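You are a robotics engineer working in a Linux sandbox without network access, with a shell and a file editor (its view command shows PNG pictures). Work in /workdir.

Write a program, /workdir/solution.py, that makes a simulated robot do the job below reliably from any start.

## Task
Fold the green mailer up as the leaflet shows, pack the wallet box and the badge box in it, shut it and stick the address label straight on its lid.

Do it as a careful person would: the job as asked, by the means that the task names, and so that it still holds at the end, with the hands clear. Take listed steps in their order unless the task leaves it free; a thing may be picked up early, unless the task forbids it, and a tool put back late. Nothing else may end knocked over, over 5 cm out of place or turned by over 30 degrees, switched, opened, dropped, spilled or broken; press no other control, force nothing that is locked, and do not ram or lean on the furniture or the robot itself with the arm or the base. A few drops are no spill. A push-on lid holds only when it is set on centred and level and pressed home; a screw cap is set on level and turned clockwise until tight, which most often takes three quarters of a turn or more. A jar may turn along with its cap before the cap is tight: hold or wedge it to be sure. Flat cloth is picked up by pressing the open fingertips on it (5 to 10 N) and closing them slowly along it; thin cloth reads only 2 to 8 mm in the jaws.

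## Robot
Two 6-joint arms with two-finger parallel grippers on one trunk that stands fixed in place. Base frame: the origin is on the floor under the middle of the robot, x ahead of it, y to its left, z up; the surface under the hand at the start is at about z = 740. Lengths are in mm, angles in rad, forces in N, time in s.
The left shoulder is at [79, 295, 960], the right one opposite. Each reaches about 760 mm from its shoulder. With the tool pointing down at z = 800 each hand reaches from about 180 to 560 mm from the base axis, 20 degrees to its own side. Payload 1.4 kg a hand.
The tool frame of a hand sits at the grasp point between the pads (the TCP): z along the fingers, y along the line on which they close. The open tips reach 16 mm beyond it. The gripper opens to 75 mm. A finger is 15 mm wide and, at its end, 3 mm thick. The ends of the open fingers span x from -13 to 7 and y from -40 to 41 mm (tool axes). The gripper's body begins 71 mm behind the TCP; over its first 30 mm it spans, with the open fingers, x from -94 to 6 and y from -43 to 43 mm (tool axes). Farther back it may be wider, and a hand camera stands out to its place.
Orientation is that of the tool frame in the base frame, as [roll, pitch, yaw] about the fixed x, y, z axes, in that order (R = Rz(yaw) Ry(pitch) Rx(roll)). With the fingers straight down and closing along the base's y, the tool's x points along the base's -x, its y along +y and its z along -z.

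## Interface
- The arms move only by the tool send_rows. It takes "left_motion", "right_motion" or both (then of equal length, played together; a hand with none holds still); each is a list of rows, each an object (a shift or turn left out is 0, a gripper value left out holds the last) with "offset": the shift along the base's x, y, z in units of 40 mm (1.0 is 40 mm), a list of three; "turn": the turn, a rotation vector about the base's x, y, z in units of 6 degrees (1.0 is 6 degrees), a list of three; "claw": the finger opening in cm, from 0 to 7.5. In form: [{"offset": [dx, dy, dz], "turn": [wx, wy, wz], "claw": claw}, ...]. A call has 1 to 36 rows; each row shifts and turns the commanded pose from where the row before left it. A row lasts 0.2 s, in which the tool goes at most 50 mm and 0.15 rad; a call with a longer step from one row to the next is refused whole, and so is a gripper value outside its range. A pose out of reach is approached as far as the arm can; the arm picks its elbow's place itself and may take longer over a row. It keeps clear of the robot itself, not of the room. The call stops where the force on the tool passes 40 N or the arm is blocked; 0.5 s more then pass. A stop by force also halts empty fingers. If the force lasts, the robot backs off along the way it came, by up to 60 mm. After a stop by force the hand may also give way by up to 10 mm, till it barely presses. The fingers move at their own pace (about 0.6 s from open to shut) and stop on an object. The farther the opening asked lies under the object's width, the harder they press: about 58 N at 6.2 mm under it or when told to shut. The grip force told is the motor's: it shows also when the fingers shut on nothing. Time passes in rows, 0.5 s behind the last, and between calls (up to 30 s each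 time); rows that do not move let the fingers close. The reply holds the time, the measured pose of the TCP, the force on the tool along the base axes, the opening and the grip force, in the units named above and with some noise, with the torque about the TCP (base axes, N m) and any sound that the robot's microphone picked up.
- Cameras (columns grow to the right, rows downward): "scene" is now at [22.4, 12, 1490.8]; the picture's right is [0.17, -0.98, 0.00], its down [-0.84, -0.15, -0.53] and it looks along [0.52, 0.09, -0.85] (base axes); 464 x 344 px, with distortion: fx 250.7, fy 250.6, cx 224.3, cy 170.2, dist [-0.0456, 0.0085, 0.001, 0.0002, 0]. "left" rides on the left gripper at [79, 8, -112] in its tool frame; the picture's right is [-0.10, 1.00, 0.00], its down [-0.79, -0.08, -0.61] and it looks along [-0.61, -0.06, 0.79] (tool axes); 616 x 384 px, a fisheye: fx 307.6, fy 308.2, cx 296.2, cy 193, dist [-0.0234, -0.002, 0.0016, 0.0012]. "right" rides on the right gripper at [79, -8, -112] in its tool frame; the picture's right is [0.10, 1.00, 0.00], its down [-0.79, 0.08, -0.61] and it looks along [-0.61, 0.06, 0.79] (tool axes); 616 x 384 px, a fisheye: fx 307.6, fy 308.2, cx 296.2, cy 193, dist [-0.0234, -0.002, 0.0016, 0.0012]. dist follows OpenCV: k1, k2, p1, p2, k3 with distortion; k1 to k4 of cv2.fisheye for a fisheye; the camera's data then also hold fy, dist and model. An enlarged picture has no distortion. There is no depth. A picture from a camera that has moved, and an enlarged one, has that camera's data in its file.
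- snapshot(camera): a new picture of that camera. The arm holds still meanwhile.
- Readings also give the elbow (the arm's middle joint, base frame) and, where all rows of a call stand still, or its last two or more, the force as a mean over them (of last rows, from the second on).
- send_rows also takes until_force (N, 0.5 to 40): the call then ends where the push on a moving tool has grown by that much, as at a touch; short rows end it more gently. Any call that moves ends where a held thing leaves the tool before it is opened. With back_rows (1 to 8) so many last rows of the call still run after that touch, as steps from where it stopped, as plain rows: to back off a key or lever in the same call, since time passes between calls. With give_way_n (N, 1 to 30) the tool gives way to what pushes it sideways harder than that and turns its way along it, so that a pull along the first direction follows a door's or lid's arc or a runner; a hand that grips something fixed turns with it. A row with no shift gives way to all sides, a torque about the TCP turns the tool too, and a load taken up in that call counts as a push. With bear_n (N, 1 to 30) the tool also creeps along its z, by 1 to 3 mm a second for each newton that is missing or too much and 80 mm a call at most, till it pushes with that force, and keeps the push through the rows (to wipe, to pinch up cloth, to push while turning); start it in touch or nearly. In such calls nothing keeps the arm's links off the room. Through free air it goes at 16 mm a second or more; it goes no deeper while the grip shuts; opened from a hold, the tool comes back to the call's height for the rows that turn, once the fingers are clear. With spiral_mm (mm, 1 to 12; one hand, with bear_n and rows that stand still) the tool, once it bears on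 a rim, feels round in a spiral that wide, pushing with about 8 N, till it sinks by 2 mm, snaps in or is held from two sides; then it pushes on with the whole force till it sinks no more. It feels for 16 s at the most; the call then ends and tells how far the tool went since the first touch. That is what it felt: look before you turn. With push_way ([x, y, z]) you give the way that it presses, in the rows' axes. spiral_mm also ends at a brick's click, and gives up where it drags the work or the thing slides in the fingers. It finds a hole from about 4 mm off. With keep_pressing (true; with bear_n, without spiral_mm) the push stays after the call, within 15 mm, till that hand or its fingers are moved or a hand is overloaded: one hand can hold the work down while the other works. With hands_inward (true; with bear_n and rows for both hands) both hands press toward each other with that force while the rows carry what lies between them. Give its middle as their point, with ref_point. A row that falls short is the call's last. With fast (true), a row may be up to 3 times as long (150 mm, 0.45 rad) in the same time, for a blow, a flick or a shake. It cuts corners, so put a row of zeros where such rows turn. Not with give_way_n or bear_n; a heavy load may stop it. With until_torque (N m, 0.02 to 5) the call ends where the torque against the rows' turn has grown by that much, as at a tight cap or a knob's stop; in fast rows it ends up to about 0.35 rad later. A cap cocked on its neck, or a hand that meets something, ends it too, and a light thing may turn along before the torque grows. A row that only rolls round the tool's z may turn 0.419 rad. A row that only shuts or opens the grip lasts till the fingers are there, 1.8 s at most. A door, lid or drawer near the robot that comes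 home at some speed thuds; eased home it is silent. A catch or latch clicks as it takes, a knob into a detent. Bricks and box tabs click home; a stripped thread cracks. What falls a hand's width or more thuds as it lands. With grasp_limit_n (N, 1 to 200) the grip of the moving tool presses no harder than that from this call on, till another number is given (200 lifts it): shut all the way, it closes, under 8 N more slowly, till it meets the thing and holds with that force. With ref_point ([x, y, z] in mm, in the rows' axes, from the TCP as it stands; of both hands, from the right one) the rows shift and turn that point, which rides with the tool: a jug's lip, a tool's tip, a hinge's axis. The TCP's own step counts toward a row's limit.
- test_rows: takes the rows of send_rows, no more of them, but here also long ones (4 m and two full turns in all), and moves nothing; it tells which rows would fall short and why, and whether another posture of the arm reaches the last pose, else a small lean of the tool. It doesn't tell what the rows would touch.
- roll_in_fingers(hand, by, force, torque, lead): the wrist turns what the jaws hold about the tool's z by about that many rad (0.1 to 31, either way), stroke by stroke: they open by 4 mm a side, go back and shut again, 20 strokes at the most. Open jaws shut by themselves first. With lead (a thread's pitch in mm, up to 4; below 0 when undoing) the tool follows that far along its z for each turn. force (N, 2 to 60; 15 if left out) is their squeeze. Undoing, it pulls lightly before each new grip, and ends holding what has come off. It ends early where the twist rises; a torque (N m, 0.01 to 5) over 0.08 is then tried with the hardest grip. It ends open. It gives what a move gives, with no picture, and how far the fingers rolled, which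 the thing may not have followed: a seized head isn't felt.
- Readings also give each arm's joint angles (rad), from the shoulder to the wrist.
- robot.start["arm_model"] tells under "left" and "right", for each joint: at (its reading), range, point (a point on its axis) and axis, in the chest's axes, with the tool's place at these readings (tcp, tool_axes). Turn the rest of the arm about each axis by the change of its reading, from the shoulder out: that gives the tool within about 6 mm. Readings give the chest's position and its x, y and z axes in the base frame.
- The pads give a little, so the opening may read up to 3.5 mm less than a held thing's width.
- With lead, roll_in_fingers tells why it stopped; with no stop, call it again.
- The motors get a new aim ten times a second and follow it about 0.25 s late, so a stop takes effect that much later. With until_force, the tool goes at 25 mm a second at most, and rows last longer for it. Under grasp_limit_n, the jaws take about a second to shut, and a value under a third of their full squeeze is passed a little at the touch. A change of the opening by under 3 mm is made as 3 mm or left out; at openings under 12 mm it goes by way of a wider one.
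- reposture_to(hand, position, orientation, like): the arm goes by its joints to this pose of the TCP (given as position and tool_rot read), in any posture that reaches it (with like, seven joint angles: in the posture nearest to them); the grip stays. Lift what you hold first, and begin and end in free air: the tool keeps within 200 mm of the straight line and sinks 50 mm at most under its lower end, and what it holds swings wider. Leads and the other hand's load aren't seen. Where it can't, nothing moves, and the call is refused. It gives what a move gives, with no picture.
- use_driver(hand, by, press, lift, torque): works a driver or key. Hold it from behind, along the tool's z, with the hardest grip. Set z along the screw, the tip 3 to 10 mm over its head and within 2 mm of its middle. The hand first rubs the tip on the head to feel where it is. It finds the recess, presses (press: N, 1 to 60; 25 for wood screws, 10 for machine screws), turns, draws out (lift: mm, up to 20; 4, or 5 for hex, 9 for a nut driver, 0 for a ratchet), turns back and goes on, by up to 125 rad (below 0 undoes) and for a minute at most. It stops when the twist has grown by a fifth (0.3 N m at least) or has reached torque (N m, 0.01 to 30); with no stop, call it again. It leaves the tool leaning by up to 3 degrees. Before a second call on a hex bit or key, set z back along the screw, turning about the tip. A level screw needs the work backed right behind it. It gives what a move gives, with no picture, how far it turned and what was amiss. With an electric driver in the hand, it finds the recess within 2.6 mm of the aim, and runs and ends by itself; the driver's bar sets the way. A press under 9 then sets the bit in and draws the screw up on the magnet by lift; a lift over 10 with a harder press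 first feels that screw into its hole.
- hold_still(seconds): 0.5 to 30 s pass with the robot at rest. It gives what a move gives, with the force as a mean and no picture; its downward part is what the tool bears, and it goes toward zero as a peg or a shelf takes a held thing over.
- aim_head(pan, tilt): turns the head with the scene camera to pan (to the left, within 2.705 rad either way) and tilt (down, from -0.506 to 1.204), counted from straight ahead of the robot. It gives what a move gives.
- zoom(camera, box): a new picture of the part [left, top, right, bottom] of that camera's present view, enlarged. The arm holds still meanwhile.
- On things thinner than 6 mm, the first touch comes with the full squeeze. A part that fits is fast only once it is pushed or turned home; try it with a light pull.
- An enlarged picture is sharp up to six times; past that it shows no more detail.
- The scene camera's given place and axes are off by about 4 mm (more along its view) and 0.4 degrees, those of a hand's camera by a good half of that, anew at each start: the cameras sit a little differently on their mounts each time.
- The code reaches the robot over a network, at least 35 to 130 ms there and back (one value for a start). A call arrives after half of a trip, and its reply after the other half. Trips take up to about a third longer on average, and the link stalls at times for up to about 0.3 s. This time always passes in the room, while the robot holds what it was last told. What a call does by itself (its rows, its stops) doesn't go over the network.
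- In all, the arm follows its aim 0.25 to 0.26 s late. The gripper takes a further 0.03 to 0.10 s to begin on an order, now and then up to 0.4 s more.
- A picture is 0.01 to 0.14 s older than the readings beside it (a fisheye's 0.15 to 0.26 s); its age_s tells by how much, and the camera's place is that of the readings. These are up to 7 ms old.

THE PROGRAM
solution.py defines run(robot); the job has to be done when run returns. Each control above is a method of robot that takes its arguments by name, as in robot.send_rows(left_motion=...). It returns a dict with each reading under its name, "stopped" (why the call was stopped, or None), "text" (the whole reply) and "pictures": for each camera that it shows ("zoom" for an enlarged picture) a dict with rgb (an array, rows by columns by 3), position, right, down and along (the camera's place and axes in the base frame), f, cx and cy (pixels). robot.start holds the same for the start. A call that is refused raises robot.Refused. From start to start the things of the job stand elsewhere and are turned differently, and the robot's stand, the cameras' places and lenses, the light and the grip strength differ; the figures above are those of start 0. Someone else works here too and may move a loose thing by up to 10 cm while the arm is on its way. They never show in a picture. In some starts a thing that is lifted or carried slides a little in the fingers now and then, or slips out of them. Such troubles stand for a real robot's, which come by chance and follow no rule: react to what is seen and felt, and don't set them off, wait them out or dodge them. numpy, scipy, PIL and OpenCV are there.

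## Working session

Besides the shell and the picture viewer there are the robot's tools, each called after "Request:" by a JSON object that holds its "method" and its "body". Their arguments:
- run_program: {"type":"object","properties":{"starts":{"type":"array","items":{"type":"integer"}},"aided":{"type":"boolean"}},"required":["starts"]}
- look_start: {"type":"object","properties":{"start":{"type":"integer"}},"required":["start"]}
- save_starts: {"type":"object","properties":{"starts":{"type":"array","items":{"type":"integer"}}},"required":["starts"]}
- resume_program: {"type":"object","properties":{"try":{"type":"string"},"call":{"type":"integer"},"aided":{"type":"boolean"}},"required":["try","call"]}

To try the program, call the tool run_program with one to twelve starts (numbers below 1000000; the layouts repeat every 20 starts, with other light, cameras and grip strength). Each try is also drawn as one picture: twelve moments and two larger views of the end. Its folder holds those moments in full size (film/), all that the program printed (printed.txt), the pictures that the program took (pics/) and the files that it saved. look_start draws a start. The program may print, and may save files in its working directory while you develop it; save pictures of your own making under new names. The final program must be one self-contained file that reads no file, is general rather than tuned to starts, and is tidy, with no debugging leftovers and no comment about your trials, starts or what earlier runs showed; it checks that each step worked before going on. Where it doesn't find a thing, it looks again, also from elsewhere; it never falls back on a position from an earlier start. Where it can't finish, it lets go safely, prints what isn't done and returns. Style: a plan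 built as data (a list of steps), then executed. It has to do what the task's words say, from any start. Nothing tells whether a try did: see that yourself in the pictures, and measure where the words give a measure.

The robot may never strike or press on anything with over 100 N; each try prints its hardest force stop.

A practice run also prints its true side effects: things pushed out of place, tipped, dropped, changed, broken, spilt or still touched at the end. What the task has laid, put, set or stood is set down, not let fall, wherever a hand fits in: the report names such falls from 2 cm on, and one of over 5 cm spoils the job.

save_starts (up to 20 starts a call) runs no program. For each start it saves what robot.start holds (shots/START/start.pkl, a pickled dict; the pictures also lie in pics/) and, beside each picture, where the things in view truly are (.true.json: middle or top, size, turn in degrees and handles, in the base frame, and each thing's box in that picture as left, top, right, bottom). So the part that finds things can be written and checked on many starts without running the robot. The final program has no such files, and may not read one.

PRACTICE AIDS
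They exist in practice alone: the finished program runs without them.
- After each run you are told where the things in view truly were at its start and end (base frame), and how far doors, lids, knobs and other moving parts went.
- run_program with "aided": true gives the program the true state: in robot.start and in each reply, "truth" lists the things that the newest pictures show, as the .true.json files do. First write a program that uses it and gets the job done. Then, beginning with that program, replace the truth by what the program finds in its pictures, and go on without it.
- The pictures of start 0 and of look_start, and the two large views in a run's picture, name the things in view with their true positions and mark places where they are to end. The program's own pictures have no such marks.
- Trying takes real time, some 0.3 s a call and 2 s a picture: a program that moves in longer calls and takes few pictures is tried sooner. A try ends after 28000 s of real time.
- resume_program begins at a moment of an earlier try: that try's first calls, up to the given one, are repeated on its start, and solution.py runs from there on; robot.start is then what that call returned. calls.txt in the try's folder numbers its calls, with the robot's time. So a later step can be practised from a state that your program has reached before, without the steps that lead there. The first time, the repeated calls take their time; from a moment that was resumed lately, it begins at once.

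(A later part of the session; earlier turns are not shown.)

```bash
cd /workdir; cat dev/d_look.py dev/e38.py dev/dbg.py dev/x_dev.py; cat tools/l.sh tools/m.sh tools/dry.py tools/env.py
```

```text
# ---------------------------------------------------------------- looking

def without_arms(hands, view):
    """A view with the arms marked as hiding what lies behind them."""
    for arm in hands.arms.values():
        points = balls(arm, arm.tool(), arm.width)
        hide(view, np.vstack([points, points[-7:-2] + 45 * UP]), np.r_[RADII, RADII[-7:-2]] * 1.15 + 4)
    return view


def lookout(hands, side, target, heading, steep, distance, width=0.0):
    """A pose in which a hand's camera looks at a target along about a heading and downward by so many degrees."""
    arm, tools = hands.arms[side], []
    toward = unit((arm.shoulder - target) * (1, 1, 0))
    for shift, extra in ((0, 0), (40, 0), (0, 10), (80, 0), (40, 15), (120, 0), (80, 25)):
        rot = turn(UP, heading) @ turn((0, 1, 0), steep + extra + 24 - 90) @ pointing()
        sight = turn(UP, heading) @ turn((0, 1, 0), steep + extra) @ (distance, 0, 0)
        tool = holding(rot, arm.mount[:3, 3], target + shift * toward - sight)
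        tools.append(raised(tool, max(0, TABLE + 60 - carry(tool, TIP)[2])))
    scores = ease(arm, np.array(tools), width, [], other=hands.filled(OTHER[side]))
    for solid in hands.solids():
        scores = np.minimum(scores, (solid.distance(balls(arm, np.array(tools), width)) - RADII).min(1) / 40)
    return tools[(scores > 0.7).argmax()] if scores.max() > 0.7 else None


def bearing(arm, point):
    return np.degrees(np.arctan2(*(point - arm.shoulder)[1::-1]))


def views(hands):
    """Pictures of the table: from the head, turned this way and that, and then from each hand."""
    for pan in (0, 0.3, -0.3):
        hands.rig.aim_head(pan)
        yield without_arms(hands, hands.rig.look("scene"))
    for side, arm in hands.arms.items():
        target = np.array([430, 230 * arm.sign, TABLE])
        tool = lookout(hands, side, target, bearing(arm, target), 70, 380)
        if tool is not None:
            hands.travel(side, tool)
            yield without_arms(hands, hands.rig.look(side))
            hands.draw_back(side)


def search(hands, name, finder):
    """What a finder makes of the first picture in which it finds something."""
    for view in views(hands):
        found = finder(view)
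        if found is not None:
            hands.draw_back()
            hands.rig.aim_head(0)
            return found
    raise Trouble(f"the {name} isn't to be seen")


def on_table(hands, right=-650):
    """Marks the cells of the table, up to some y on the right, that are within reach."""
    return (np.abs(XS - hands.near - 260) < 280) * ((YS < hands.left + 20) & (YS > right))[:, None]


def close_look(hands, view, solid, tint):
    """The pose of a thing of some tint from an enlarged picture, or None if it isn't about where the solid is."""
    close = without_arms(hands, hands.rig.zoom(view, solid.corners(), 12))
    corners = carry(inv(solid.frame), solid.corners())
    place, share = match(close, Tints(close).votes(tint), corners, solid.frame)
    return place if share > 0.4 else None


def find_label(hands):
    def finder(view):
        place, score = spot_label(view, on_table(hands))
        return close_look(hands, view, block("label", place, LABEL), "white") if score > 0.3 else None

    place = search(hands, "label", finder)
    hands.things["feeder"] = block("feeder", place @ pose((0, 40, -FEEDER[2])), FEEDER)
    return place


def find_box(hands, name):
    def finder(view):
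        if "feeder" in hands.things:
            hide(view, block("feeder", hands.things["feeder"].frame, np.add(FEEDER, 16)).corners())
        place, score = spot_box(view, name, on_table(hands, -450))
        return close_look(hands, view, block(name, place, GOODS[name]), COLOURS[name]) if score > 0.3 else None

    hands.things[name] = block(name, search(hands, name, finder), GOODS[name])


def find_blank(hands):
    """Find the flat blank, the edges of the table and the leaflet."""
    def finder(view):
        place = spot_blank(view)
        if place is not None:
            hands.near, hands.left = table_edges(view)
            leaflet = spot_leaflet(view, hands.near)[0] @ pose((0, 40, 0))
            hands.things["leaflet"] = block("leaflet", leaflet, (370, 160, 290))
        return place

    hands.mailer = Mailer(search(hands, "green mailer", finder))


def look(hands, unsure=()):
    """See where the mailer lies and how it is folded; the creases named may be far from where they are thought."""
    expected = hands.mailer
    shapes = [expected] + [expected.folded({name: angle}) for name in unsure for angle in (0, 45, 90)]
    corners = np.vstack([solid.corners() for shape in shapes for solid in shape.solids()])
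    shifts = [(0, 0, 0)]
    for margin in (8, 35):
        close = hands.rig.zoom(hands.rig.scene, corners, margin)
        guesses = [expected.moved(nudged(expected.place, np.array([x, y, 0, 0, 0, yaw]))) for x, y, yaw in shifts]
        hands.mailer, misfit = Fit(close, expected, unsure).best(guesses)
        if misfit < 0.03:
            return close
        shifts = [(x, y, yaw) for x in (-60, 0, 60) for y in (-60, 0, 60) for yaw in (-0.3, 0, 0.3)]
    raise Trouble("the mailer can't be made out")


# Each sighting: how far the camera is swung round the blank, how steeply it looks down, and from how far.
TOUR = ((0, 62, 270), (-70, 55, 230), (-35, 85, 240), (35, 45, 230), (80, 70, 230), (30, 88, 210), (0, 45, 200))


def calibrate(hands):
    """Look at the flat blank from many sides, to learn where the hands and the cameras truly are."""
    rig = hands.rig
    scene = rig.look("scene")
    close = rig.zoom(scene, carry(hands.mailer.place, rim(OUTLINE)[0]))
    from_head = sight_blank(close, hands.mailer.place, 2)
    if from_head is None:
        raise Trouble("the outline of the blank can't be made out")
    calibration = Calibration(rig, level(close.pose @ inv(from_head[0])))
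    for side, arm in rig.arms.items():
        middle, count = carry(calibration.blank, (0, 40, 0)), 0
        for swing, steep, distance in TOUR:
            tool = lookout(hands, side, middle, bearing(arm, middle) + swing * arm.sign, steep, distance)
            if tool is not None:
                hands.travel(side, tool)
                count += calibration.add(side, rig.look(side))
        hands.draw_back(side)
        if count < 3:
            raise Trouble(f"the {side} hand's camera doesn't see enough of the blank")
    hands.mailer = Mailer(calibration.blank)
    rig.head_error = inv(scene.told) @ calibration.blank @ from_head[0] @ inv(close.pose) @ scene.pose
    rig.look("scene")
_add=Calibration.add
def add(c,side,view):
    before=view.pose; ok=_add(c,side,view)
    log(side[0],ok, gap(before,c.blank@c.sightings[-1][3])*[1,1,1,57,57,57] if ok else '')
    if not ok: keep(view,f'bad{c.rig.robot.calls}')
    return ok
Calibration.add=add
def off(h,name,place,per=180):
    t=h.rig.robot.truth.get(name)
    log(name,place[:2,3].round(),t and (place[:2,3]-t['centre'][:2]).round(),t and round(wrap(yaw_of(place)-t['yaw'],per),1))
def run(robot):
    rig=Rig(Spy(robot)); h=Hands(rig); HANDS[:]=[]
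    rig.move({s:[Mark(h.home(s),0)]*2 for s in SIDES})
    find_blank(h); keep(rig.scene,'scene'); log('edges',h.near,h.left,'leaflet',h.things['leaflet'].frame[:2,3],yaw_of(h.things['leaflet'].frame))
    for n,size in (('address label',LABEL),*GOODS.items()):
        t=rig.robot.truth[n]; keep(rig.zoom(rig.scene,block(n,flat(*t['centre'][:2],t['yaw'],t['foot_top_z'][0]),size).corners(),12),n.split()[0])
    for n in ('address label',*GOODS):
        try: off(h,n,find_label(h) if n=='address label' else (find_box(h,n),h.things[n].frame)[1],360 if 'label' in n else 180)
        except Trouble as e: log('TROUBLE',e)
    true_things(h); h.things.pop('label feeder',0)
    calibrate(h); off(h,'green mailer',h.mailer.place,360)
    log('head',gap(np.eye(4),rig.head_error)*[1,1,1,57,57,57],'cpu',time.process_time())
    store(h,'cal')


# ---------------------------------------------------------------- development only
import sys, pickle, time, traceback
np.set_printoptions(precision=1, suppress=True, linewidth=200)
LOG = open('log.txt', 'w', buffering=1)
def log(*a):
    print(*a, file=LOG)
class Spy:
    def __init__(s, robot, calls=0):
        s._r = robot; s.start = robot.start; s.Refused = robot.Refused; s.calls = calls; s.truth = {}; s.last = {}
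        s.eat(robot.start)
    def eat(s, r):
        for t in r.get('truth') or []: s.truth[t['name'].replace('green mailer ', '')] = dict(t, call=s.calls)
        s.last = r
    def __getattr__(s, name):
        f = getattr(s._r, name)
        def g(**kw):
            r = f(**kw); s.calls += 1; s.eat(r)
            extra = [l for l in r['text'].split('\n') if any(w in l for w in ('sound', 'heard', 'click', 'reach', 'stopped', 'thud', 'left the'))]
            if extra: log('   !', s.calls, extra)
            return r
        return g
    def angles(s):
        short = lambda n: ''.join(w[0] for w in n.split()).upper() if n != 'left outer wall' or True else n
        out = ' '.join(f"{short(n)}={t['now']:.1f}" for n, t in sorted(s.truth.items()) if 'now' in t and t['call'] == s.calls and abs(t['now']) > 0.3)
        m = s.truth.get('green mailer')
        return out + (f" M={m['centre']} {m['yaw']} t{m['tilt']}" if m else '')
def state(rig, side, tag='', frame=None):
    a = rig.arms[side]; F = np.eye(4) if frame is None else inv(frame); R = F[:3, :3]
    log(f'[{rig.robot.calls}]', tag, side[0], 'tip', carry(F, a.tip()), 'miss', R @ a.miss(), 'push', R @ a.push(), f'w{a.width:.0f}', rig.robot.angles())
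import types
_m = types.ModuleType('sol'); sys.modules['sol'] = _m
def _register():
    for k, v in list(globals().items()):
        if isinstance(v, type) and v.__module__ in (__name__, 'sol', 'builtins') and k not in ('Spy',) and not k.startswith('_'):
            try: v.__module__ = 'sol'; setattr(_m, k, v)
            except TypeError: pass
def save(name, **things):
    _register()
    rig = things['rig']; robot = rig.robot; rig.robot = None
    pickle.dump(dict(things, calls=robot.calls), open(name + '.pkl', 'wb')); rig.robot = robot
    log('saved', name, 'at call', robot.calls)
def restore(robot, path):
    _register()
    d = pickle.load(open('/workdir/runs/' + path + '.pkl', 'rb'))
    d['rig'].robot = Spy(robot, d['calls'])
    return d
def keep(view, name):
    cv2.imwrite(name + '.png', view.rgb[:, :, ::-1])
    pickle.dump({k: v for k, v in view.__dict__.items()}, open(name + '.view', 'wb'))

FINE=[False]
_move=Rig.move
def _logged(rig,paths,step=30.0,slips=0,**o):
    o['slips']=slips
    fr=sys._getframe(1); tag=fr.f_code.co_name
    n=len(next(iter(paths.values())))
    groups=[{s:p[i:i+1] for s,p in paths.items()} for i in range(n)] if FINE[0] and tag not in('travel','press','let_go') else [paths]
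    for g in groups:
        try: _move(rig,g,step,**o)
        finally:
            for s in g:
                if tag not in('travel','let_go','press') or np.linalg.norm(rig.arms[s].miss())>9: brief(rig,s,tag)
Rig.move=_logged
_last=['']
def brief(rig,side,tag):
    a=rig.arms[side]; F=inv(HANDS[0].mailer.place) if HANDS else np.eye(4); R=F[:3,:3]; I=lambda v:','.join(str(int(round(x))) for x in v)
    now=set(re.sub(r'\.\d','',rig.robot.angles()).replace(', ',',').replace('] ',']').split()); d=' '.join(sorted(now-set(_last[0]))); _last[0]=now
    log(rig.robot.calls,tag[:5],side[0],I(carry(F,a.tip())),'m'+I(R@a.miss()),'f'+I(R@a.push()),f'w{a.width:.0f}',d)
import re
HANDS=[]
_need=need
def need(score,what):
    log('  need',what,round(float(score),2),'cpu',round(time.process_time(),1)); _need(score,what)
TN={n:n for n in PANELS}|{'flap':'tuck flap','left wing':'left lid wing','right wing':'right lid wing'}
short=lambda n:''.join(w[0] for w in n.split()).upper()
def seen(h,pic=None,unsure=()):
    R=h.rig.robot; c0=R.calls; t0=time.process_time()
    if not hasattr(h.rig,'scene'): h.rig.scene=h.rig.look('scene')
    z=look(h,unsure); t=R.truth
    tr={n:t[TN[n]]['now'] for n in PANELS if 'now' in t.get(TN[n],{}) and t[TN[n]]['call']>c0}
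    m=t.get('green mailer',{})
    log('SEEN',' '.join(f"{short(n)}={a:.0f}"+(f"({tr[n]:.0f})" if n in tr and abs(tr[n]-a)>3 else '' if n in tr else '?') for n,a in h.mailer.angles.items() if abs(a)>4 or abs(tr.get(n,0))>4),h.mailer.place[:2,3].round(),round(yaw_of(h.mailer.place)),m.get('centre'),m.get('yaw'),f'{time.process_time()-t0:.0f}s')
    if pic: z.mailer=(h.mailer.place,h.mailer.angles); keep(z,pic)
def until(h,name,panel,least,f,*a,tries=3,also=(),**k):
    for i in range(tries):
        if h.mailer.angles[panel]>=least: return
        step(h,name+str(i),f,*a,unsure=(panel,)+also,**k)
    if h.mailer.angles[panel]<least: raise SystemExit
def store(h,name): save(name,rig=h.rig,hands=h)
def resume(robot,path):
    d=restore(robot,path); rig=d['rig']
    for s,a in rig.arms.items():
        if not hasattr(a,'wanted'):
            j=a.chain(np.zeros(6))[1]; a.shoulder=np.r_[j[0,:2],j[1,2]]; a.wanted=np.zeros(3); a.claw=a.width
    for s,a in rig.arms.items(): a.adrift=getattr(a,'adrift',False); a.posture=list(robot.start[s+'_joint angles'])
    if not hasattr(rig,'head_error'):
        P=inv(rig.scene_error)@rig.scene.pose; rig.scene.told=P; rig.scene.camera='scene'; rig.head_error=inv(P)@rig.scene.pose; rig.pan=0
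    h=d.get('hands') or Hands(rig,Mailer(d['blank'])); HANDS[:]=[h]
    h.floor=getattr(h,'floor',CARD); h.near=getattr(h,'near',290); h.left=getattr(h,'left',594)
    h.things={n:Solid(s.name,s.frame,s.outline,s.low,s.high) for n,s in h.things.items()}; h.mailer=Mailer(h.mailer.place,h.mailer.angles)
    return h
def true_things(h):
    t=h.rig.robot.truth
    for n in ('wallet box','badge box','label feeder'):
        if n in t: x=t[n]; h.things[n]=block(n,flat(*x['centre'][:2],x['yaw']),x['size'])
def step(h,name,f,*a,fine=False,unsure=(),**k):
    FINE[0]=fine; log('==',name)
    try: f(h,*a,**k)
    except Trouble as e: log('TROUBLE',e)
    FINE[0]=False
    h.clear(); seen(h,name,unsure); store(h,name)
def shot(h,name,side=None,pts=None):
    m=h.mailer; pts=carry(m.place,[(-110,-70,0),(-110,70,90),(110,70,0),(110,-70,90)] if pts is None else pts)
    keep(h.rig.zoom(h.rig.scene,pts),name+'_s'); log('  shot',name,h.rig.robot.angles())
    if side: keep(h.rig.look(side),name+'_h')
def variant():
    import fcntl
    with open('/workdir/dev/variant.txt','r+') as f:
        fcntl.flock(f,fcntl.LOCK_EX); w=f.read().split(); f.seek(0); f.truncate(); f.write(' '.join(w[1:] or w))
    log('VARIANT',w[0]); return w[0]
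#!/bin/bash
# compact view of the newest run's log
d=$(ls -d /workdir/runs/* | tail -${N:-1} | head -1); echo $d
sed -e 's/  */ /g' -e 's/\[ /[/g' -e 's/\.0\b//g' $d/log.txt | grep -v "${V:-zzzz}" | cut -c1-${W:-200}; tail -${T:-4} $d/printed.txt | cut -c1-200
#!/bin/bash
# newest log without the wall angles
/workdir/tools/l.sh | sed -e 's/ \(FW\|BW\|LBE\|LFE\|RFE\|RBE\|LOW\|ROW\|LWT\|RWT\|LIW\|RIW\)=[-0-9()?]*//g' -e 's/follo //'
# dry run of the planners, no robot: python3 tools/dry.py 'code'
exec(open('/workdir/tools/env.py').read())
st=pickle.load(open(f'/workdir/shots/14/start.pkl','rb'))
class R:
    start=st; calls=0
    def angles(s): return ''
rig=Rig(R())
def fake(paths,step=30,**o):
    for s,p in paths.items():
        a=rig.arms[s]
        for m in p:
            m=m if isinstance(m,Mark) else Mark(m); a.aim=m.tool; a.wanted=np.array(m.force,float)
            if m.claw is not None: a.width=a.claw=max(m.claw,0)
rig.move=rig.follow=fake; rig.wait=lambda s:None
Arm.tool=lambda a:a.aim
Arm.learn_friction=lambda a:None
NEEDS=[]
def crease(*a): pass
def need_(): pass
Rig.settle=lambda *a,**k:None
def need(score,what): NEEDS.append((what,round(float(score),2)))
def H(x,y,yaw=-90,**ang):
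    h=Hands(rig,Mailer(flat(x,y,yaw),{k.replace('_',' '):v for k,v in ang.items()}))
    for s,a in rig.arms.items(): a.aim=h.home(s); a.width=0; a.wanted=np.zeros(3)
    return h
def why(side,tool,width,solids,touched=(),other=None):
    a=rig.arms[side]; q,room=a.solve(tool); p=balls(a,tool,width); out=[(room/0.2,'J%d'%(np.minimum(q-a.limits[:,0],a.limits[:,1]-q).argmin()+1))]
    for so in [TOP,*ROBOT,*solids]:
        c=WANTED>1.5; c[:FINGERS]&=so.name not in touched; c[-2:]&=so.name!='robot'
        g=np.where(c,(so.distance(p)-RADII)/(20 if so.name=='robot' else WANTED+1e-9),9); out.append((g.min(),f'{so.name}#{g.argmin()-FINGERS}'))
    if other is not None: out.append((((cdist(other[:,:3],p[COARSE])-other[:,3:]-SHY[COARSE]).min()-8)/16,'other'))
    z=tool[:3,2]
    return f'lean{np.degrees(np.arccos(-z[2])):.0f} az{np.degrees(np.arctan2(-z[0],z[1])):.0f} '+' '.join(f'{n}:{v:.2f}' for v,n in sorted(out)[:2])
VERB=[False]
_lay=Hands.lay_out
def lay(h,side,stages,other=None):
    t,s=_lay(h,side,stages,other)
    if VERB[0]:
        for i,(tool,g) in enumerate(zip(t,stages)): print('  ',i,why(side,tool,0,h.solids(g.mailer),g.touched,other),'fit',g.fit and g.fit(tool[None,:3,:3]).round(2))
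    return t,s
Hands.lay_out=lay
_fh=Hands.find_hold
def fh(h,side,spots,shapes,other,width=0):
    T_,s=_fh(h,side,spots,shapes,other,width); t=T_.tool
    if VERB[0]: print('   hold',round(s,2),carry(inv(h.mailer.place)@t,TIP).round(),why(side,t,width,sum([h.solids(x) for x in shapes],[]),('base',),other))
    return T_,s
Hands.find_hold=fh
RATE=[False]
_rate=Hands.rate
def rate(h,side,paths,widths,shapes=None,touched=(),other=None):
    sc=_rate(h,side,paths,widths,shapes,touched,other)
    if RATE[0]:
        b=sc.argmax(); print('  rate',side,b,np.round(sc,1).tolist() if len(sc)<17 else '')
        for i,w in enumerate(np.broadcast_to(widths,paths.shape[1])): print('    ',why(side,paths[b,i],w,h.solids(shapes and shapes[i]),touched,other))
    return sc
Hands.rate=rate
F=dict(front_wall=89,back_wall=89,**{f"{s}_{n}":89 for s in SIDES for n in ("front_ear","back_ear","outer_wall","wall_top","inner_wall")})
def G(p,**k):
    h=H(*p,**(F|k)); h.floor=38; return h
def T(f,h,*a,**k):
    NEEDS.clear(); t=time.time(); f(h,*a,**k)
    for s,b in rig.arms.items(): b.aim=h.home(s); b.width=0; b.wanted=np.zeros(3)
    return min(n[1] for n in NEEDS)
exec(sys.argv[1])
import os,sys,pickle,json,time
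_cwd=os.getcwd(); os.chdir('/tmp')
exec(open('/workdir/solution.py').read())
os.chdir(_cwd)
def loadview(f):
    v=View.__new__(View); v.__dict__.update(pickle.load(open(f,'rb'))); return v
def picview(f):
    d=json.load(open(f.replace('.png','.json'))); d['rgb']=cv2.imread(f)[:,:,::-1].copy(); return View(d)
```

```bash
cd /workdir; cat dev/e_fold.py
```

```text
# ---------------------------------------------------------------- folding

def need(score, what):
    if score < ENOUGH:
        raise Trouble(f"there is no room to {what}")


def reach_of(panel):
    """How far a panel reaches from its crease."""
    _, outline, at, out = PANELS[panel]
    return ((outline - at[:2]) @ out[:2]).max()


class Straddle:
    """The jaws set across a crease. Places are given outward from the crease and above the table."""

    def __init__(self, mailer, panel, station, lean, face):
        _, _, at, out = PANELS[panel]
        along = np.cross(out, UP)
        self.rot = mailer.place[:3, :3] @ turn(out, lean) @ pointing(face=face * along)
        self.foot, self.out = carry(mailer.place, at * (1, 1, 0) + station * np.abs(along)), mailer.way(out)
        self.inner, self.reach = -np.sign(self.rot[:, 1] @ self.out), reach_of(panel)

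    def tool(self, outward, height, roll, width):
        """The pose with the inner fingertip at a place and the hand rolled inward by so many degrees."""
        rot = turn(np.cross(self.out, UP), roll) @ self.rot
        place = self.foot + outward * self.out + (height + 5.5 * abs(rot[2, 0])) * UP
        return holding(rot, TIP + (0, self.inner * width / 2, 0), place)


def straddles(hands, side, panel, stations, path, shapes=None, touched=(*PANELS, "table"), other=None):
    """The ways to set the jaws across a crease, each with its ease, the best first."""
    ways = [Straddle(hands.mailer, panel, station, lean, face)
            for station in stations for lean in range(-50, 51, 10) for face in (1, -1)]
    tools, widths = np.array([[mark.tool for mark in path(way)] for way in ways]), [m.claw for m in path(ways[0])]
    scores = hands.rate(side, tools, widths, shapes, touched, other)
    merit = np.minimum(scores, 1.1) + [-0.6 * way.rot[2, 2] for way in ways]
    return [(merit[i], scores[i], side, ways[i]) for i in np.argsort(-merit)]


def best_straddle(hands, sides, panel, stations, path):
    def merit(option):
        merit, _, side, way = option
        return merit + 2 * min(strongest(hands.arms[side], path(way)[1].tool) / 22, 1)

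    _, score, side, way = max((option for side in sides for option in straddles(hands, side, panel, stations, path)[:12]), key=merit)
    need(score, f"get under the {panel}")
    hands.draw_back(OTHER[side])
    return side, way


BEHIND = 9


def crease_path(way, roll=30):
    return [Mark(way.tool(-BEHIND, CARD + up, r, 70), 70) for up, r in ((30, 0), (0, -3), (0, roll / 2), (0, roll), (30, roll))]


def crease(hands, side, way, roll=30):
    """Press behind the crease with one fingertip, feel for the panel's edge with the other and roll it up."""
    rig, arm = hands.rig, hands.arms[side]
    bear = -min(20, strongest(arm, way.tool(-BEHIND, CARD, 0, 75))) * UP - 3 * way.out

    def set_at(tilt, width, claw=None, rows=1, force=bear):
        return Mark(way.tool(-BEHIND, CARD, tilt, width), claw, force, rows)

    above = way.tool(-BEHIND, CARD + 8, 1, 75)
    hands.travel(side, raised(above, 20), claw=75)
    rig.move({side: [above]}, step=8)
    rig.settle(side, 2.5, 2)
    rig.move({side: [set_at(1, 75, rows=2, force=-3 * UP), set_at(1, 75, rows=4)]}, step=8)
    catches = 0
    for tilt in np.arange(0, -8, -1.5):
        width = min(arm.width + 5, 75) if catches else 75
        rig.move({side: [set_at(tilt + 1.5, width, width, 2), set_at(tilt, width, rows=2),
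                         set_at(tilt, way.reach + 8, way.reach - 6, 8)]}, grasp_limit_n=6)
        catches = catches + 1 if arm.width > way.reach - 3 else 0
        if catches == 2:
            break
    else:
        raise Trouble("the fingertip doesn't find the edge of the card")
    width = arm.width
    if width > way.reach + 7:
        width = way.reach + 5
        rig.move({side: [set_at(tilt, width, width, 6, -3 * UP), set_at(tilt, width, rows=4)]}, grasp_limit_n=7)
    rig.move({side: [set_at(tilt + 2, width, 0, 3), set_at(8, width, rows=6)]
              + [set_at(r, width) for r in np.linspace(14, roll, 4)]}, step=8, grasp_limit_n=6)
    rig.wait(7)
    rig.move({side: [Mark(arm.aim, 75, -12 * UP), set_at(roll, 75, rows=2, force=0 * UP)]
              + [way.tool(-BEHIND, CARD + 7, r, 75) for r in np.linspace(roll, 0, 4)]}, step=15)


def lift_edge(hands, panel, stations, roll=30):
    """Bend a flat panel up far enough for a finger to get under it."""
    side, way = best_straddle(hands, SIDES, panel, stations, lambda way: crease_path(way, roll))
    crease(hands, side, way, roll)
    hands.rig.move({side: [way.tool(-BEHIND, 45, 0, 75)]})
    hands.mailer = hands.mailer.folded({panel: 0.5 * roll})


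def push(hands, side, stages, spots, what, seconds=9, back=1, width=0):
    """One hand holds the base down while the other pushes through the stages, waits, and goes part of the way back."""
    holder, shapes = OTHER[side], [stage.mailer for stage in stages]
    tools, score = hands.lay_out(side, stages)
    hold, room = hands.find_hold(holder, spots, shapes, filling(hands.arms[side], tools), width)
    if room < 0.8:
        hold, room = hands.find_hold(holder, spots, shapes, np.array([[*stage.tip, 25] for stage in stages]), width)
        tools, score = hands.lay_out(side, stages, filling(hands.arms[holder], hold.tool, width))
    need(min(score, room), what)
    hold_down(hands, holder, hold)
    hands.travel(side, tools[0])
    hands.rig.move({side: [Mark(tool, force=1.5 * stage.way) for tool, stage in zip(tools[1:-back], stages[1:])]}, step=9)
    hands.rig.wait(seconds)
    hands.rig.move({side: list(tools[-back:])}, step=15)
    hands.mailer = stages[-1].mailer


def on_panel(mailer, angles, panel, x, y, off=0.0, **more):
    """The stage in which the fingertips push on a panel's outer face, or stand off from it."""
    shape = mailer.folded(angles)
    return Stage(shape.at(panel, x, y, -off), shape.way(UP, panel), shape, **more)


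def hold_down(hands, side, hold):
    """Press the mailer down with a hand, unless it does so there already."""
    arm = hands.arms[side]
    pressing = np.linalg.norm(arm.wanted) > 5
    if not pressing or np.linalg.norm(gap(arm.aim, hold.tool)) > 0.01:
        if pressing:
            hands.let_go(side)
        if ease(arm, raised(hold.tool, 25)[None], hold.claw, [], other=hands.filled(OTHER[side]))[0] < 1:
            hands.draw_back(OTHER[side])
        hands.press(side, hold)


# For each wall: the tab by which it is swung, where that is pinched, the slants to try, and the push per 100 degrees.
SWINGS = {"back wall": ("wing", (96, 168), np.arange(-15, 46, 7.5), 2.4),
          "front wall": ("front ear", (98, -84), -np.arange(15, 61, 7.5), 2.4)}


def plan_swing(hands, side, wall, end):
    """The best way in which a hand goes to a tab, swings the wall over to an angle and back, and leaves."""
    m, way = hands.mailer, WAY[side]
    tab, (x, y), slants, _ = SWINGS[wall]
    tab, start, fingers = f"{side} {tab}", max(m.angles[wall], 5), turn(UP, way * slants) @ (-way, 0, 0)
    grasps = np.concatenate([hand((way * x, y, CARD / 2), fingers, face * np.cross(fingers, UP)) for face in (1, -1)])
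    shapes = [m.folded({wall: a, "lid": 0, tab: 0}) for a in np.r_[np.linspace(start, end, 8), 0.8 * end, 0.6 * end]]
    bends = [(first, middle, last) for first in ((20, 30, 40) if start < 30 else m.angles[tab] + np.array([0, 10, 20]))
             for middle in (0, -10) + (10,) * (wall == "back wall") for last in (-10, -20, -30)]
    swings = np.concatenate([
        np.stack([shape.folded({tab: np.interp(shape.angles[wall], (start, 88, 142), bend)}).frames[tab] @ grasps
                  for shape in shapes], 1) for bend in bends])
    rots, spot = swings[:, :1, :3, :3], m.at(tab, way * x, y)
    lowest = spot[2] - np.abs(rots[..., 2, :2]) @ (5.5, 20.5)
    astride = holding(rots, TIP, spot + np.maximum(TABLE + 3 - lowest, 0)[..., None] * UP)
    outside = pose(-38 * unit(rots[..., 2] * (1, 1, 0))) @ astride
    paths = np.concatenate([raised(outside, 25), outside, astride, swings, swings[:, -1:] @ pose((0, 0, -55))], 1)
    scores = np.minimum(hands.rate(side, paths[:, :2], 36), hands.rate(
        side, paths[:, 1:], [36, 36] + [0] * 10 + [30], [m, m, *shapes, shapes[-1]], (tab, PANELS[tab][0])))
    best = (np.minimum(scores, 1.1) - np.linspace(0, 0.05, len(scores))).argmax()
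    return scores[best], paths[best], shapes


def swing_wall(hands, side, wall):
    """Pinch a tab and swing its wall over as far as the arm can, so that it springs back to nearly upright."""
    for end in (142, 125, 105, 80):
        score, path, shapes = plan_swing(hands, side, wall, end)
        if score > 0.45:
            break
    hold, room = hands.find_hold(OTHER[side], on_side_wall(-WAY[side]), shapes, filling(hands.arms[side], path), 66)
    need(min(score, room), f"swing the {wall} to {end}")
    hold_down(hands, OTHER[side], hold)
    hands.travel(side, path[0], claw=36)
    lifts = [Mark(tool, force=(0.5 + SWINGS[wall][3] * shape.angles[wall] / 100) * shape.way(UP, wall))
             for tool, shape in zip(path[4:-3], shapes[1:])]
    hands.rig.move({side: [path[1], path[2], Mark(path[3], 0, rows=5), *lifts]}, step=9, grasp_limit_n=45)
    hands.rig.wait(10)
    hands.rig.move({side: [*path[-3:-1], Mark(path[-2], 30, rows=3), path[-1]]}, step=12)
    hands.mailer = shapes[-1]


def on_side_wall(way):
    return [(way * x, y) for x, y in ((165, 0), (175, 0), (187, 0))]


def fold_ear(hands, side, end):
    m, ear, way, sign = hands.mailer, f"{side} {end} ear", WAY[side], -1 if end == "front" else 1
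    start = m.angles[ear]
    steps = [(start, 18), (start, 2)] + [(a, 0) for a in (30, 60, 85, 105, 125) if a > start + 10] + [(105, 4), (75, 18)]
    reached = np.maximum.accumulate([a for a, _ in steps])
    stages = [on_panel(m, {ear: a}, ear, way * 116, sign * np.interp(far, (30, 85, 125), (66, 70, 64)), off)
              for (a, off), far in zip(steps, reached)]
    spots = [(-way * x, y) for x in (25, 45, 5) for y in (0, -20, 20)]
    push(hands, side, stages, spots, f"fold the {ear}", back=2)


def bear_on_ears(hands, side):
    """Lay the open fingers on both ears of a side and draw them down and together, which stands the walls upright."""
    m, way, ears = hands.mailer, WAY[side], [f"{side} front ear", f"{side} back ear"]
    upright = {"front wall": 92, "back wall": 92} | {ear: max(m.angles[ear], 84) for ear in ears}
    shapes = [m.folded({name: m.angles[name] + (angle - m.angles[name]) * t for name, angle in upright.items()})
              for t in (0, 0, 0.5, 1)]
    ends = np.array([[shape.at(ear, way * 115, y) for ear, y in zip(ears, (-99.8, 99.8))] for shape in shapes])
    widths = np.minimum(np.linalg.norm(ends[:, 1] - ends[:, 0], axis=1) - 4, 75)
    places = ends.mean(1) + np.outer((22, 0, 0, 0), UP)
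    leans = [(45, 1, (-12, 0, 7.5)), (35, 1, (-7, 0, 13))] + [(lean, face, TIP) for lean in (0, 15) for face in (1, -1)]
    paths = np.array([holding(m.place[:3, :3] @ turn((0, 1, 0), way * lean) @ pointing(face=(-way * face, 0, 0)),
                              edge, places) for lean, face, edge in leans])
    scores = hands.rate(side, paths, widths, shapes, ears, hands.filled(OTHER[side]))
    best = (np.minimum(scores, 0.8) - np.linspace(0, 0.2, len(leans))).argmax()
    need(scores[best], "stand the walls up")
    hands.travel(side, paths[best, 0], widths[0])
    hands.rig.move({side: [Mark(tool, width, -force * UP, 4, True)
                           for tool, width, force in zip(paths[best, 1:], widths[1:], (8, 11, 13))]}, step=6, grasp_limit_n=30)
    hands.mailer = shapes[-1]


# The way of the jaws that close a side. Each mark holds the inner fingertip's place (outward from the outer wall's
# crease and above the table), the hand's tilt, the opening, and the push downward and inward.
WALL_UNDER = [(140, 16, 50, 0, 0, 0), (127, 7, 50, 0, 0, 0), (108, 7, 50, 0, 0, 0), (104, 20, 50, 0, 0, 0),
              (97, 39, 50, 0, 0, 0), (77, 66, 48, 20, 0, 0), (43, 87, 46, 52, 0, 0)]
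WALL_BEHIND = [(35, 125, 44, 75, 0, 0), (25, 102, 44, 75, 0, 0)]
WALL_OVER = [(0, 93, 44, 72, 0, 0), (-35, 82, 37, 64, 1, 0), (-42, 70, 29, 58, 3, 0)]
WALL_ROLL = [(-14, 70, 38, 20, 3, 2), (-12.5, 64, 35, 17, 8, 3), (-12.5, 59, 32, 16.5, 10, 4)]
# The tab has to ride up over the floor before it drops into its slot.
WALL_DOWN = [(-22, 52, 22, 25, 3, 2), (-33, 38, 10, 35, 2, 1), (-33, 22, 0, 35, 4, 0), (-31, 13, 0, 33, 3, 0),
             (-22, 15, 0, 24, 0, 0), (-14, 19, 0, 16, -1, 0), (-8.5, 22, 0, 0, -1, 0)]
WALL_HOME = [(-8.5, 16, 0, 0, 4, 0), (-8.5, 13, 0, 0, 7, 0), (-18, 13, 0, 28, 2, 0), (-18, 13, 0, 28, 0, 0),
             (-18, 90, 0, 28, 0, 0)]


def wall_marks(way, path):
    return [Mark(way.tool(x, z, -tilt, width or 10), width, -down * UP - inward * way.out, 1 + 2 * bool(down), bool(width))
            for x, z, tilt, width, down, inward in path]


def side_walls(side):
    return [f"{side} {name}" for name in ("outer wall", "wall top", "inner wall")]


def tuck_ears(hands, side):
    """Push both ears of a side far in with the open fingers, or they would jam the rising wall."""
    m, way, ears = hands.mailer, WAY[side], [f"{side} front ear", f"{side} back ear"]
    start = min(m.angles[ear] for ear in ears)
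    moments = [(start, start - 25, 30), (start, start - 15, 0), (90, 90, 0), (115, 115, 0), (140, 140, 0), (90, 80, 0), (85, 70, 30)]
    shapes = [m.folded(dict.fromkeys(ears, angle)) for angle, _, _ in moments]
    ends = np.array([[m.folded({ear: angle}).at(ear, way * 114, y, -4) + height * UP for ear, y in zip(ears, (-72, 72))]
                     for _, angle, height in moments])
    widths = np.linalg.norm(ends[:, 1] - ends[:, 0], axis=1).clip(30, 55) - 2
    paths = np.array([holding(m.place[:3, :3] @ turn((1, 0, 0), slant) @ turn((0, 1, 0), way * lean)
                              @ pointing(face=(way * face, 0, 0)), TIP, ends.mean(1))
                      for slant in (0, 6) for lean, face in ((46, 1), (40, 1), (35, -1), (45, -1), (25, -1))])
    scores = hands.rate(side, paths, widths, shapes, ears, hands.filled(OTHER[side]))
    best = (np.minimum(scores, 0.8) - np.linspace(0, 0.1, len(paths))).argmax()
    need(scores[best], f"push the {side} ears in")
    marks = [Mark(tool, width, m.way((-way * push, 0, 0)), gradual=True)
             for tool, width, push in zip(paths[best], widths, (0, 0, 1, 2, 3, 0, 0))]
    hands.travel(side, marks[0].tool, widths[0])
    hands.rig.move({side: marks[1:5]}, step=8, grasp_limit_n=25)
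    hands.rig.wait(9)
    hands.rig.move({side: marks[5:]}, step=8)
    hands.mailer = shapes[-1]


def bear_on_side(hands, side, force, other=None):
    """Bear on the top of a closed side wall, with the sloping edge of the fingers if there is room."""
    m, way = hands.mailer, WAY[side]
    leans = [(45, 1, (-12, 0, 7.5)), (35, 1, (-7, 0, 13))] + [(lean, face, TIP) for lean in (15, 0) for face in (1, -1)]
    tools = np.array([holding(m.place[:3, :3] @ turn(UP, yaw) @ turn((0, 1, 0), way * lean)
                              @ pointing(face=(-way * face, 0, 0)), edge, m.at("base", way * 78, 0, 62))
                      for lean, face, edge in leans for yaw in (0, -25, 25)])
    touched = (*side_walls(side), f"{side} front ear", f"{side} back ear")
    scores = hands.rate(side, np.stack([raised(tools, 25), tools], 1), 0, touched=touched, other=other)
    best = (np.minimum(scores, 0.8) - np.linspace(0, 0.2, len(scores))).argmax()
    need(scores[best], f"bear on the {side} side")
    hands.draw_back(OTHER[side])
    hands.press(side, Mark(tools[best], 0), force)


def close_side(hands, side):
    """Raise a side wall, roll it over the ears and squeeze it till its tab catches in the floor."""
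    m, rig, holder, walls = hands.mailer, hands.rig, OTHER[side], side_walls(side)
    start = WALL_UNDER if m.angles[walls[0]] < 15 else WALL_BEHIND
    shut, whole = m.folded(dict.fromkeys(walls, 90)), start + WALL_OVER + WALL_ROLL + WALL_DOWN + WALL_HOME
    touched = (*walls, f"{side} front ear", f"{side} back ear", "table", "base")
    spots = [(-WAY[side] * x, y) for x in (25, 10, 40, 55) for y in (0, -20, 20)]
    shapes, options = [m] * len(start) + [shut] * (len(whole) - len(start)), []
    second = m.angles[f"{holder} outer wall"] > 80
    for _, score, _, way in straddles(hands, side, walls[0], (0, -10, 10), lambda way: wall_marks(way, whole), shapes, touched)[:6]:
        filled = np.vstack([filling(hands.arms[side], *mark[:2]) for mark in wall_marks(way, whole[len(start) - 1:])])
        hold, room = (None, 1) if second else hands.find_hold(holder, spots, [m], filled)
        options.append((min(score, room, 0.9), -len(options), way, hold, filled))
        if options[-1][0] >= 0.9:
            break
    score, _, way, hold, filled = max(options, key=lambda option: option[:2])
    need(score, f"close the {side} side")
    first, *rest = wall_marks(way, start + WALL_OVER)
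    hands.draw_back(side)
    if second:
        bear_on_side(hands, holder, 17, filled)
        if start is WALL_UNDER:
            tuck_ears(hands, side)
    else:
        hands.press(holder, hold)
    hands.travel(side, first.tool, first.claw)
    rig.move({side: rest}, step=8, slips=3, grasp_limit_n=25)
    if not second:
        hands.mailer = m.folded(dict(zip(walls, (90, 40, 45))))
        hands.let_go(holder)
        bear_on_ears(hands, holder)
    rig.move({side: wall_marks(way, WALL_ROLL)}, step=5, slips=3)
    hands.mailer = hands.mailer.folded(dict.fromkeys(walls, 90))
    rig.wait(4)
    rig.move({side: wall_marks(way, WALL_DOWN)}, step=5, slips=3, grasp_limit_n=45)
    rig.wait(5)
    rig.move({side: wall_marks(way, WALL_HOME)}, step=10, slips=3)


def press_side(hands, side):
    """Press a closed side down, which clicks its tab home and draws the front and back walls upright."""
    bear_on_side(hands, side, 13)
    drawn = side_walls(side) + ["front wall", "back wall", f"{side} front ear", f"{side} back ear"]
    hands.mailer = hands.mailer.folded(dict.fromkeys(drawn, 89))


def drag(hands, goal):
    """Slide the mailer toward a pose with a fingertip of each hand on it."""
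    start, rig = hands.mailer, hands.rig
    d = gap(start.place, goal)
    shapes = [start.moved(nudged(start.place, d * t)) for t in np.linspace(0, 1, 4)]
    rots, paths = ROTATIONS[ROTATIONS[:, 2, 2] < -0.7], {}
    for side in SIDES:
        options = np.concatenate([np.stack([hand_on(rots, shape.at("base", WAY[side] * x, y, CARD))
                                            for shape in shapes], 1) for x in (115, 60) for y in (-25, 25)])
        other = filling(hands.arms["left"], paths["left"]) if paths else None
        scores = hands.rate(side, options, 0, shapes, other=other)
        best = (np.minimum(scores, 1) - options[:, 0, 2, 2] - np.linspace(0, 0.2, len(scores))).argmax()
        need(scores[best], "slide the mailer")
        paths[side] = options[best]
    for side in SIDES:
        hands.press(side, Mark(paths[side][0], 0), 8)
    pulls = {side: 3.5 * unit(path[-1, :3, 3] - path[0, :3, 3] + 1e-6) - 8 * UP for side, path in paths.items()}
    rig.move({side: [Mark(tool, force=pulls[side], rows=2) for tool in path] for side, path in paths.items()}, step=8)
    hands.mailer = shapes[-1]
    for side in SIDES:
        hands.let_go(side)
```

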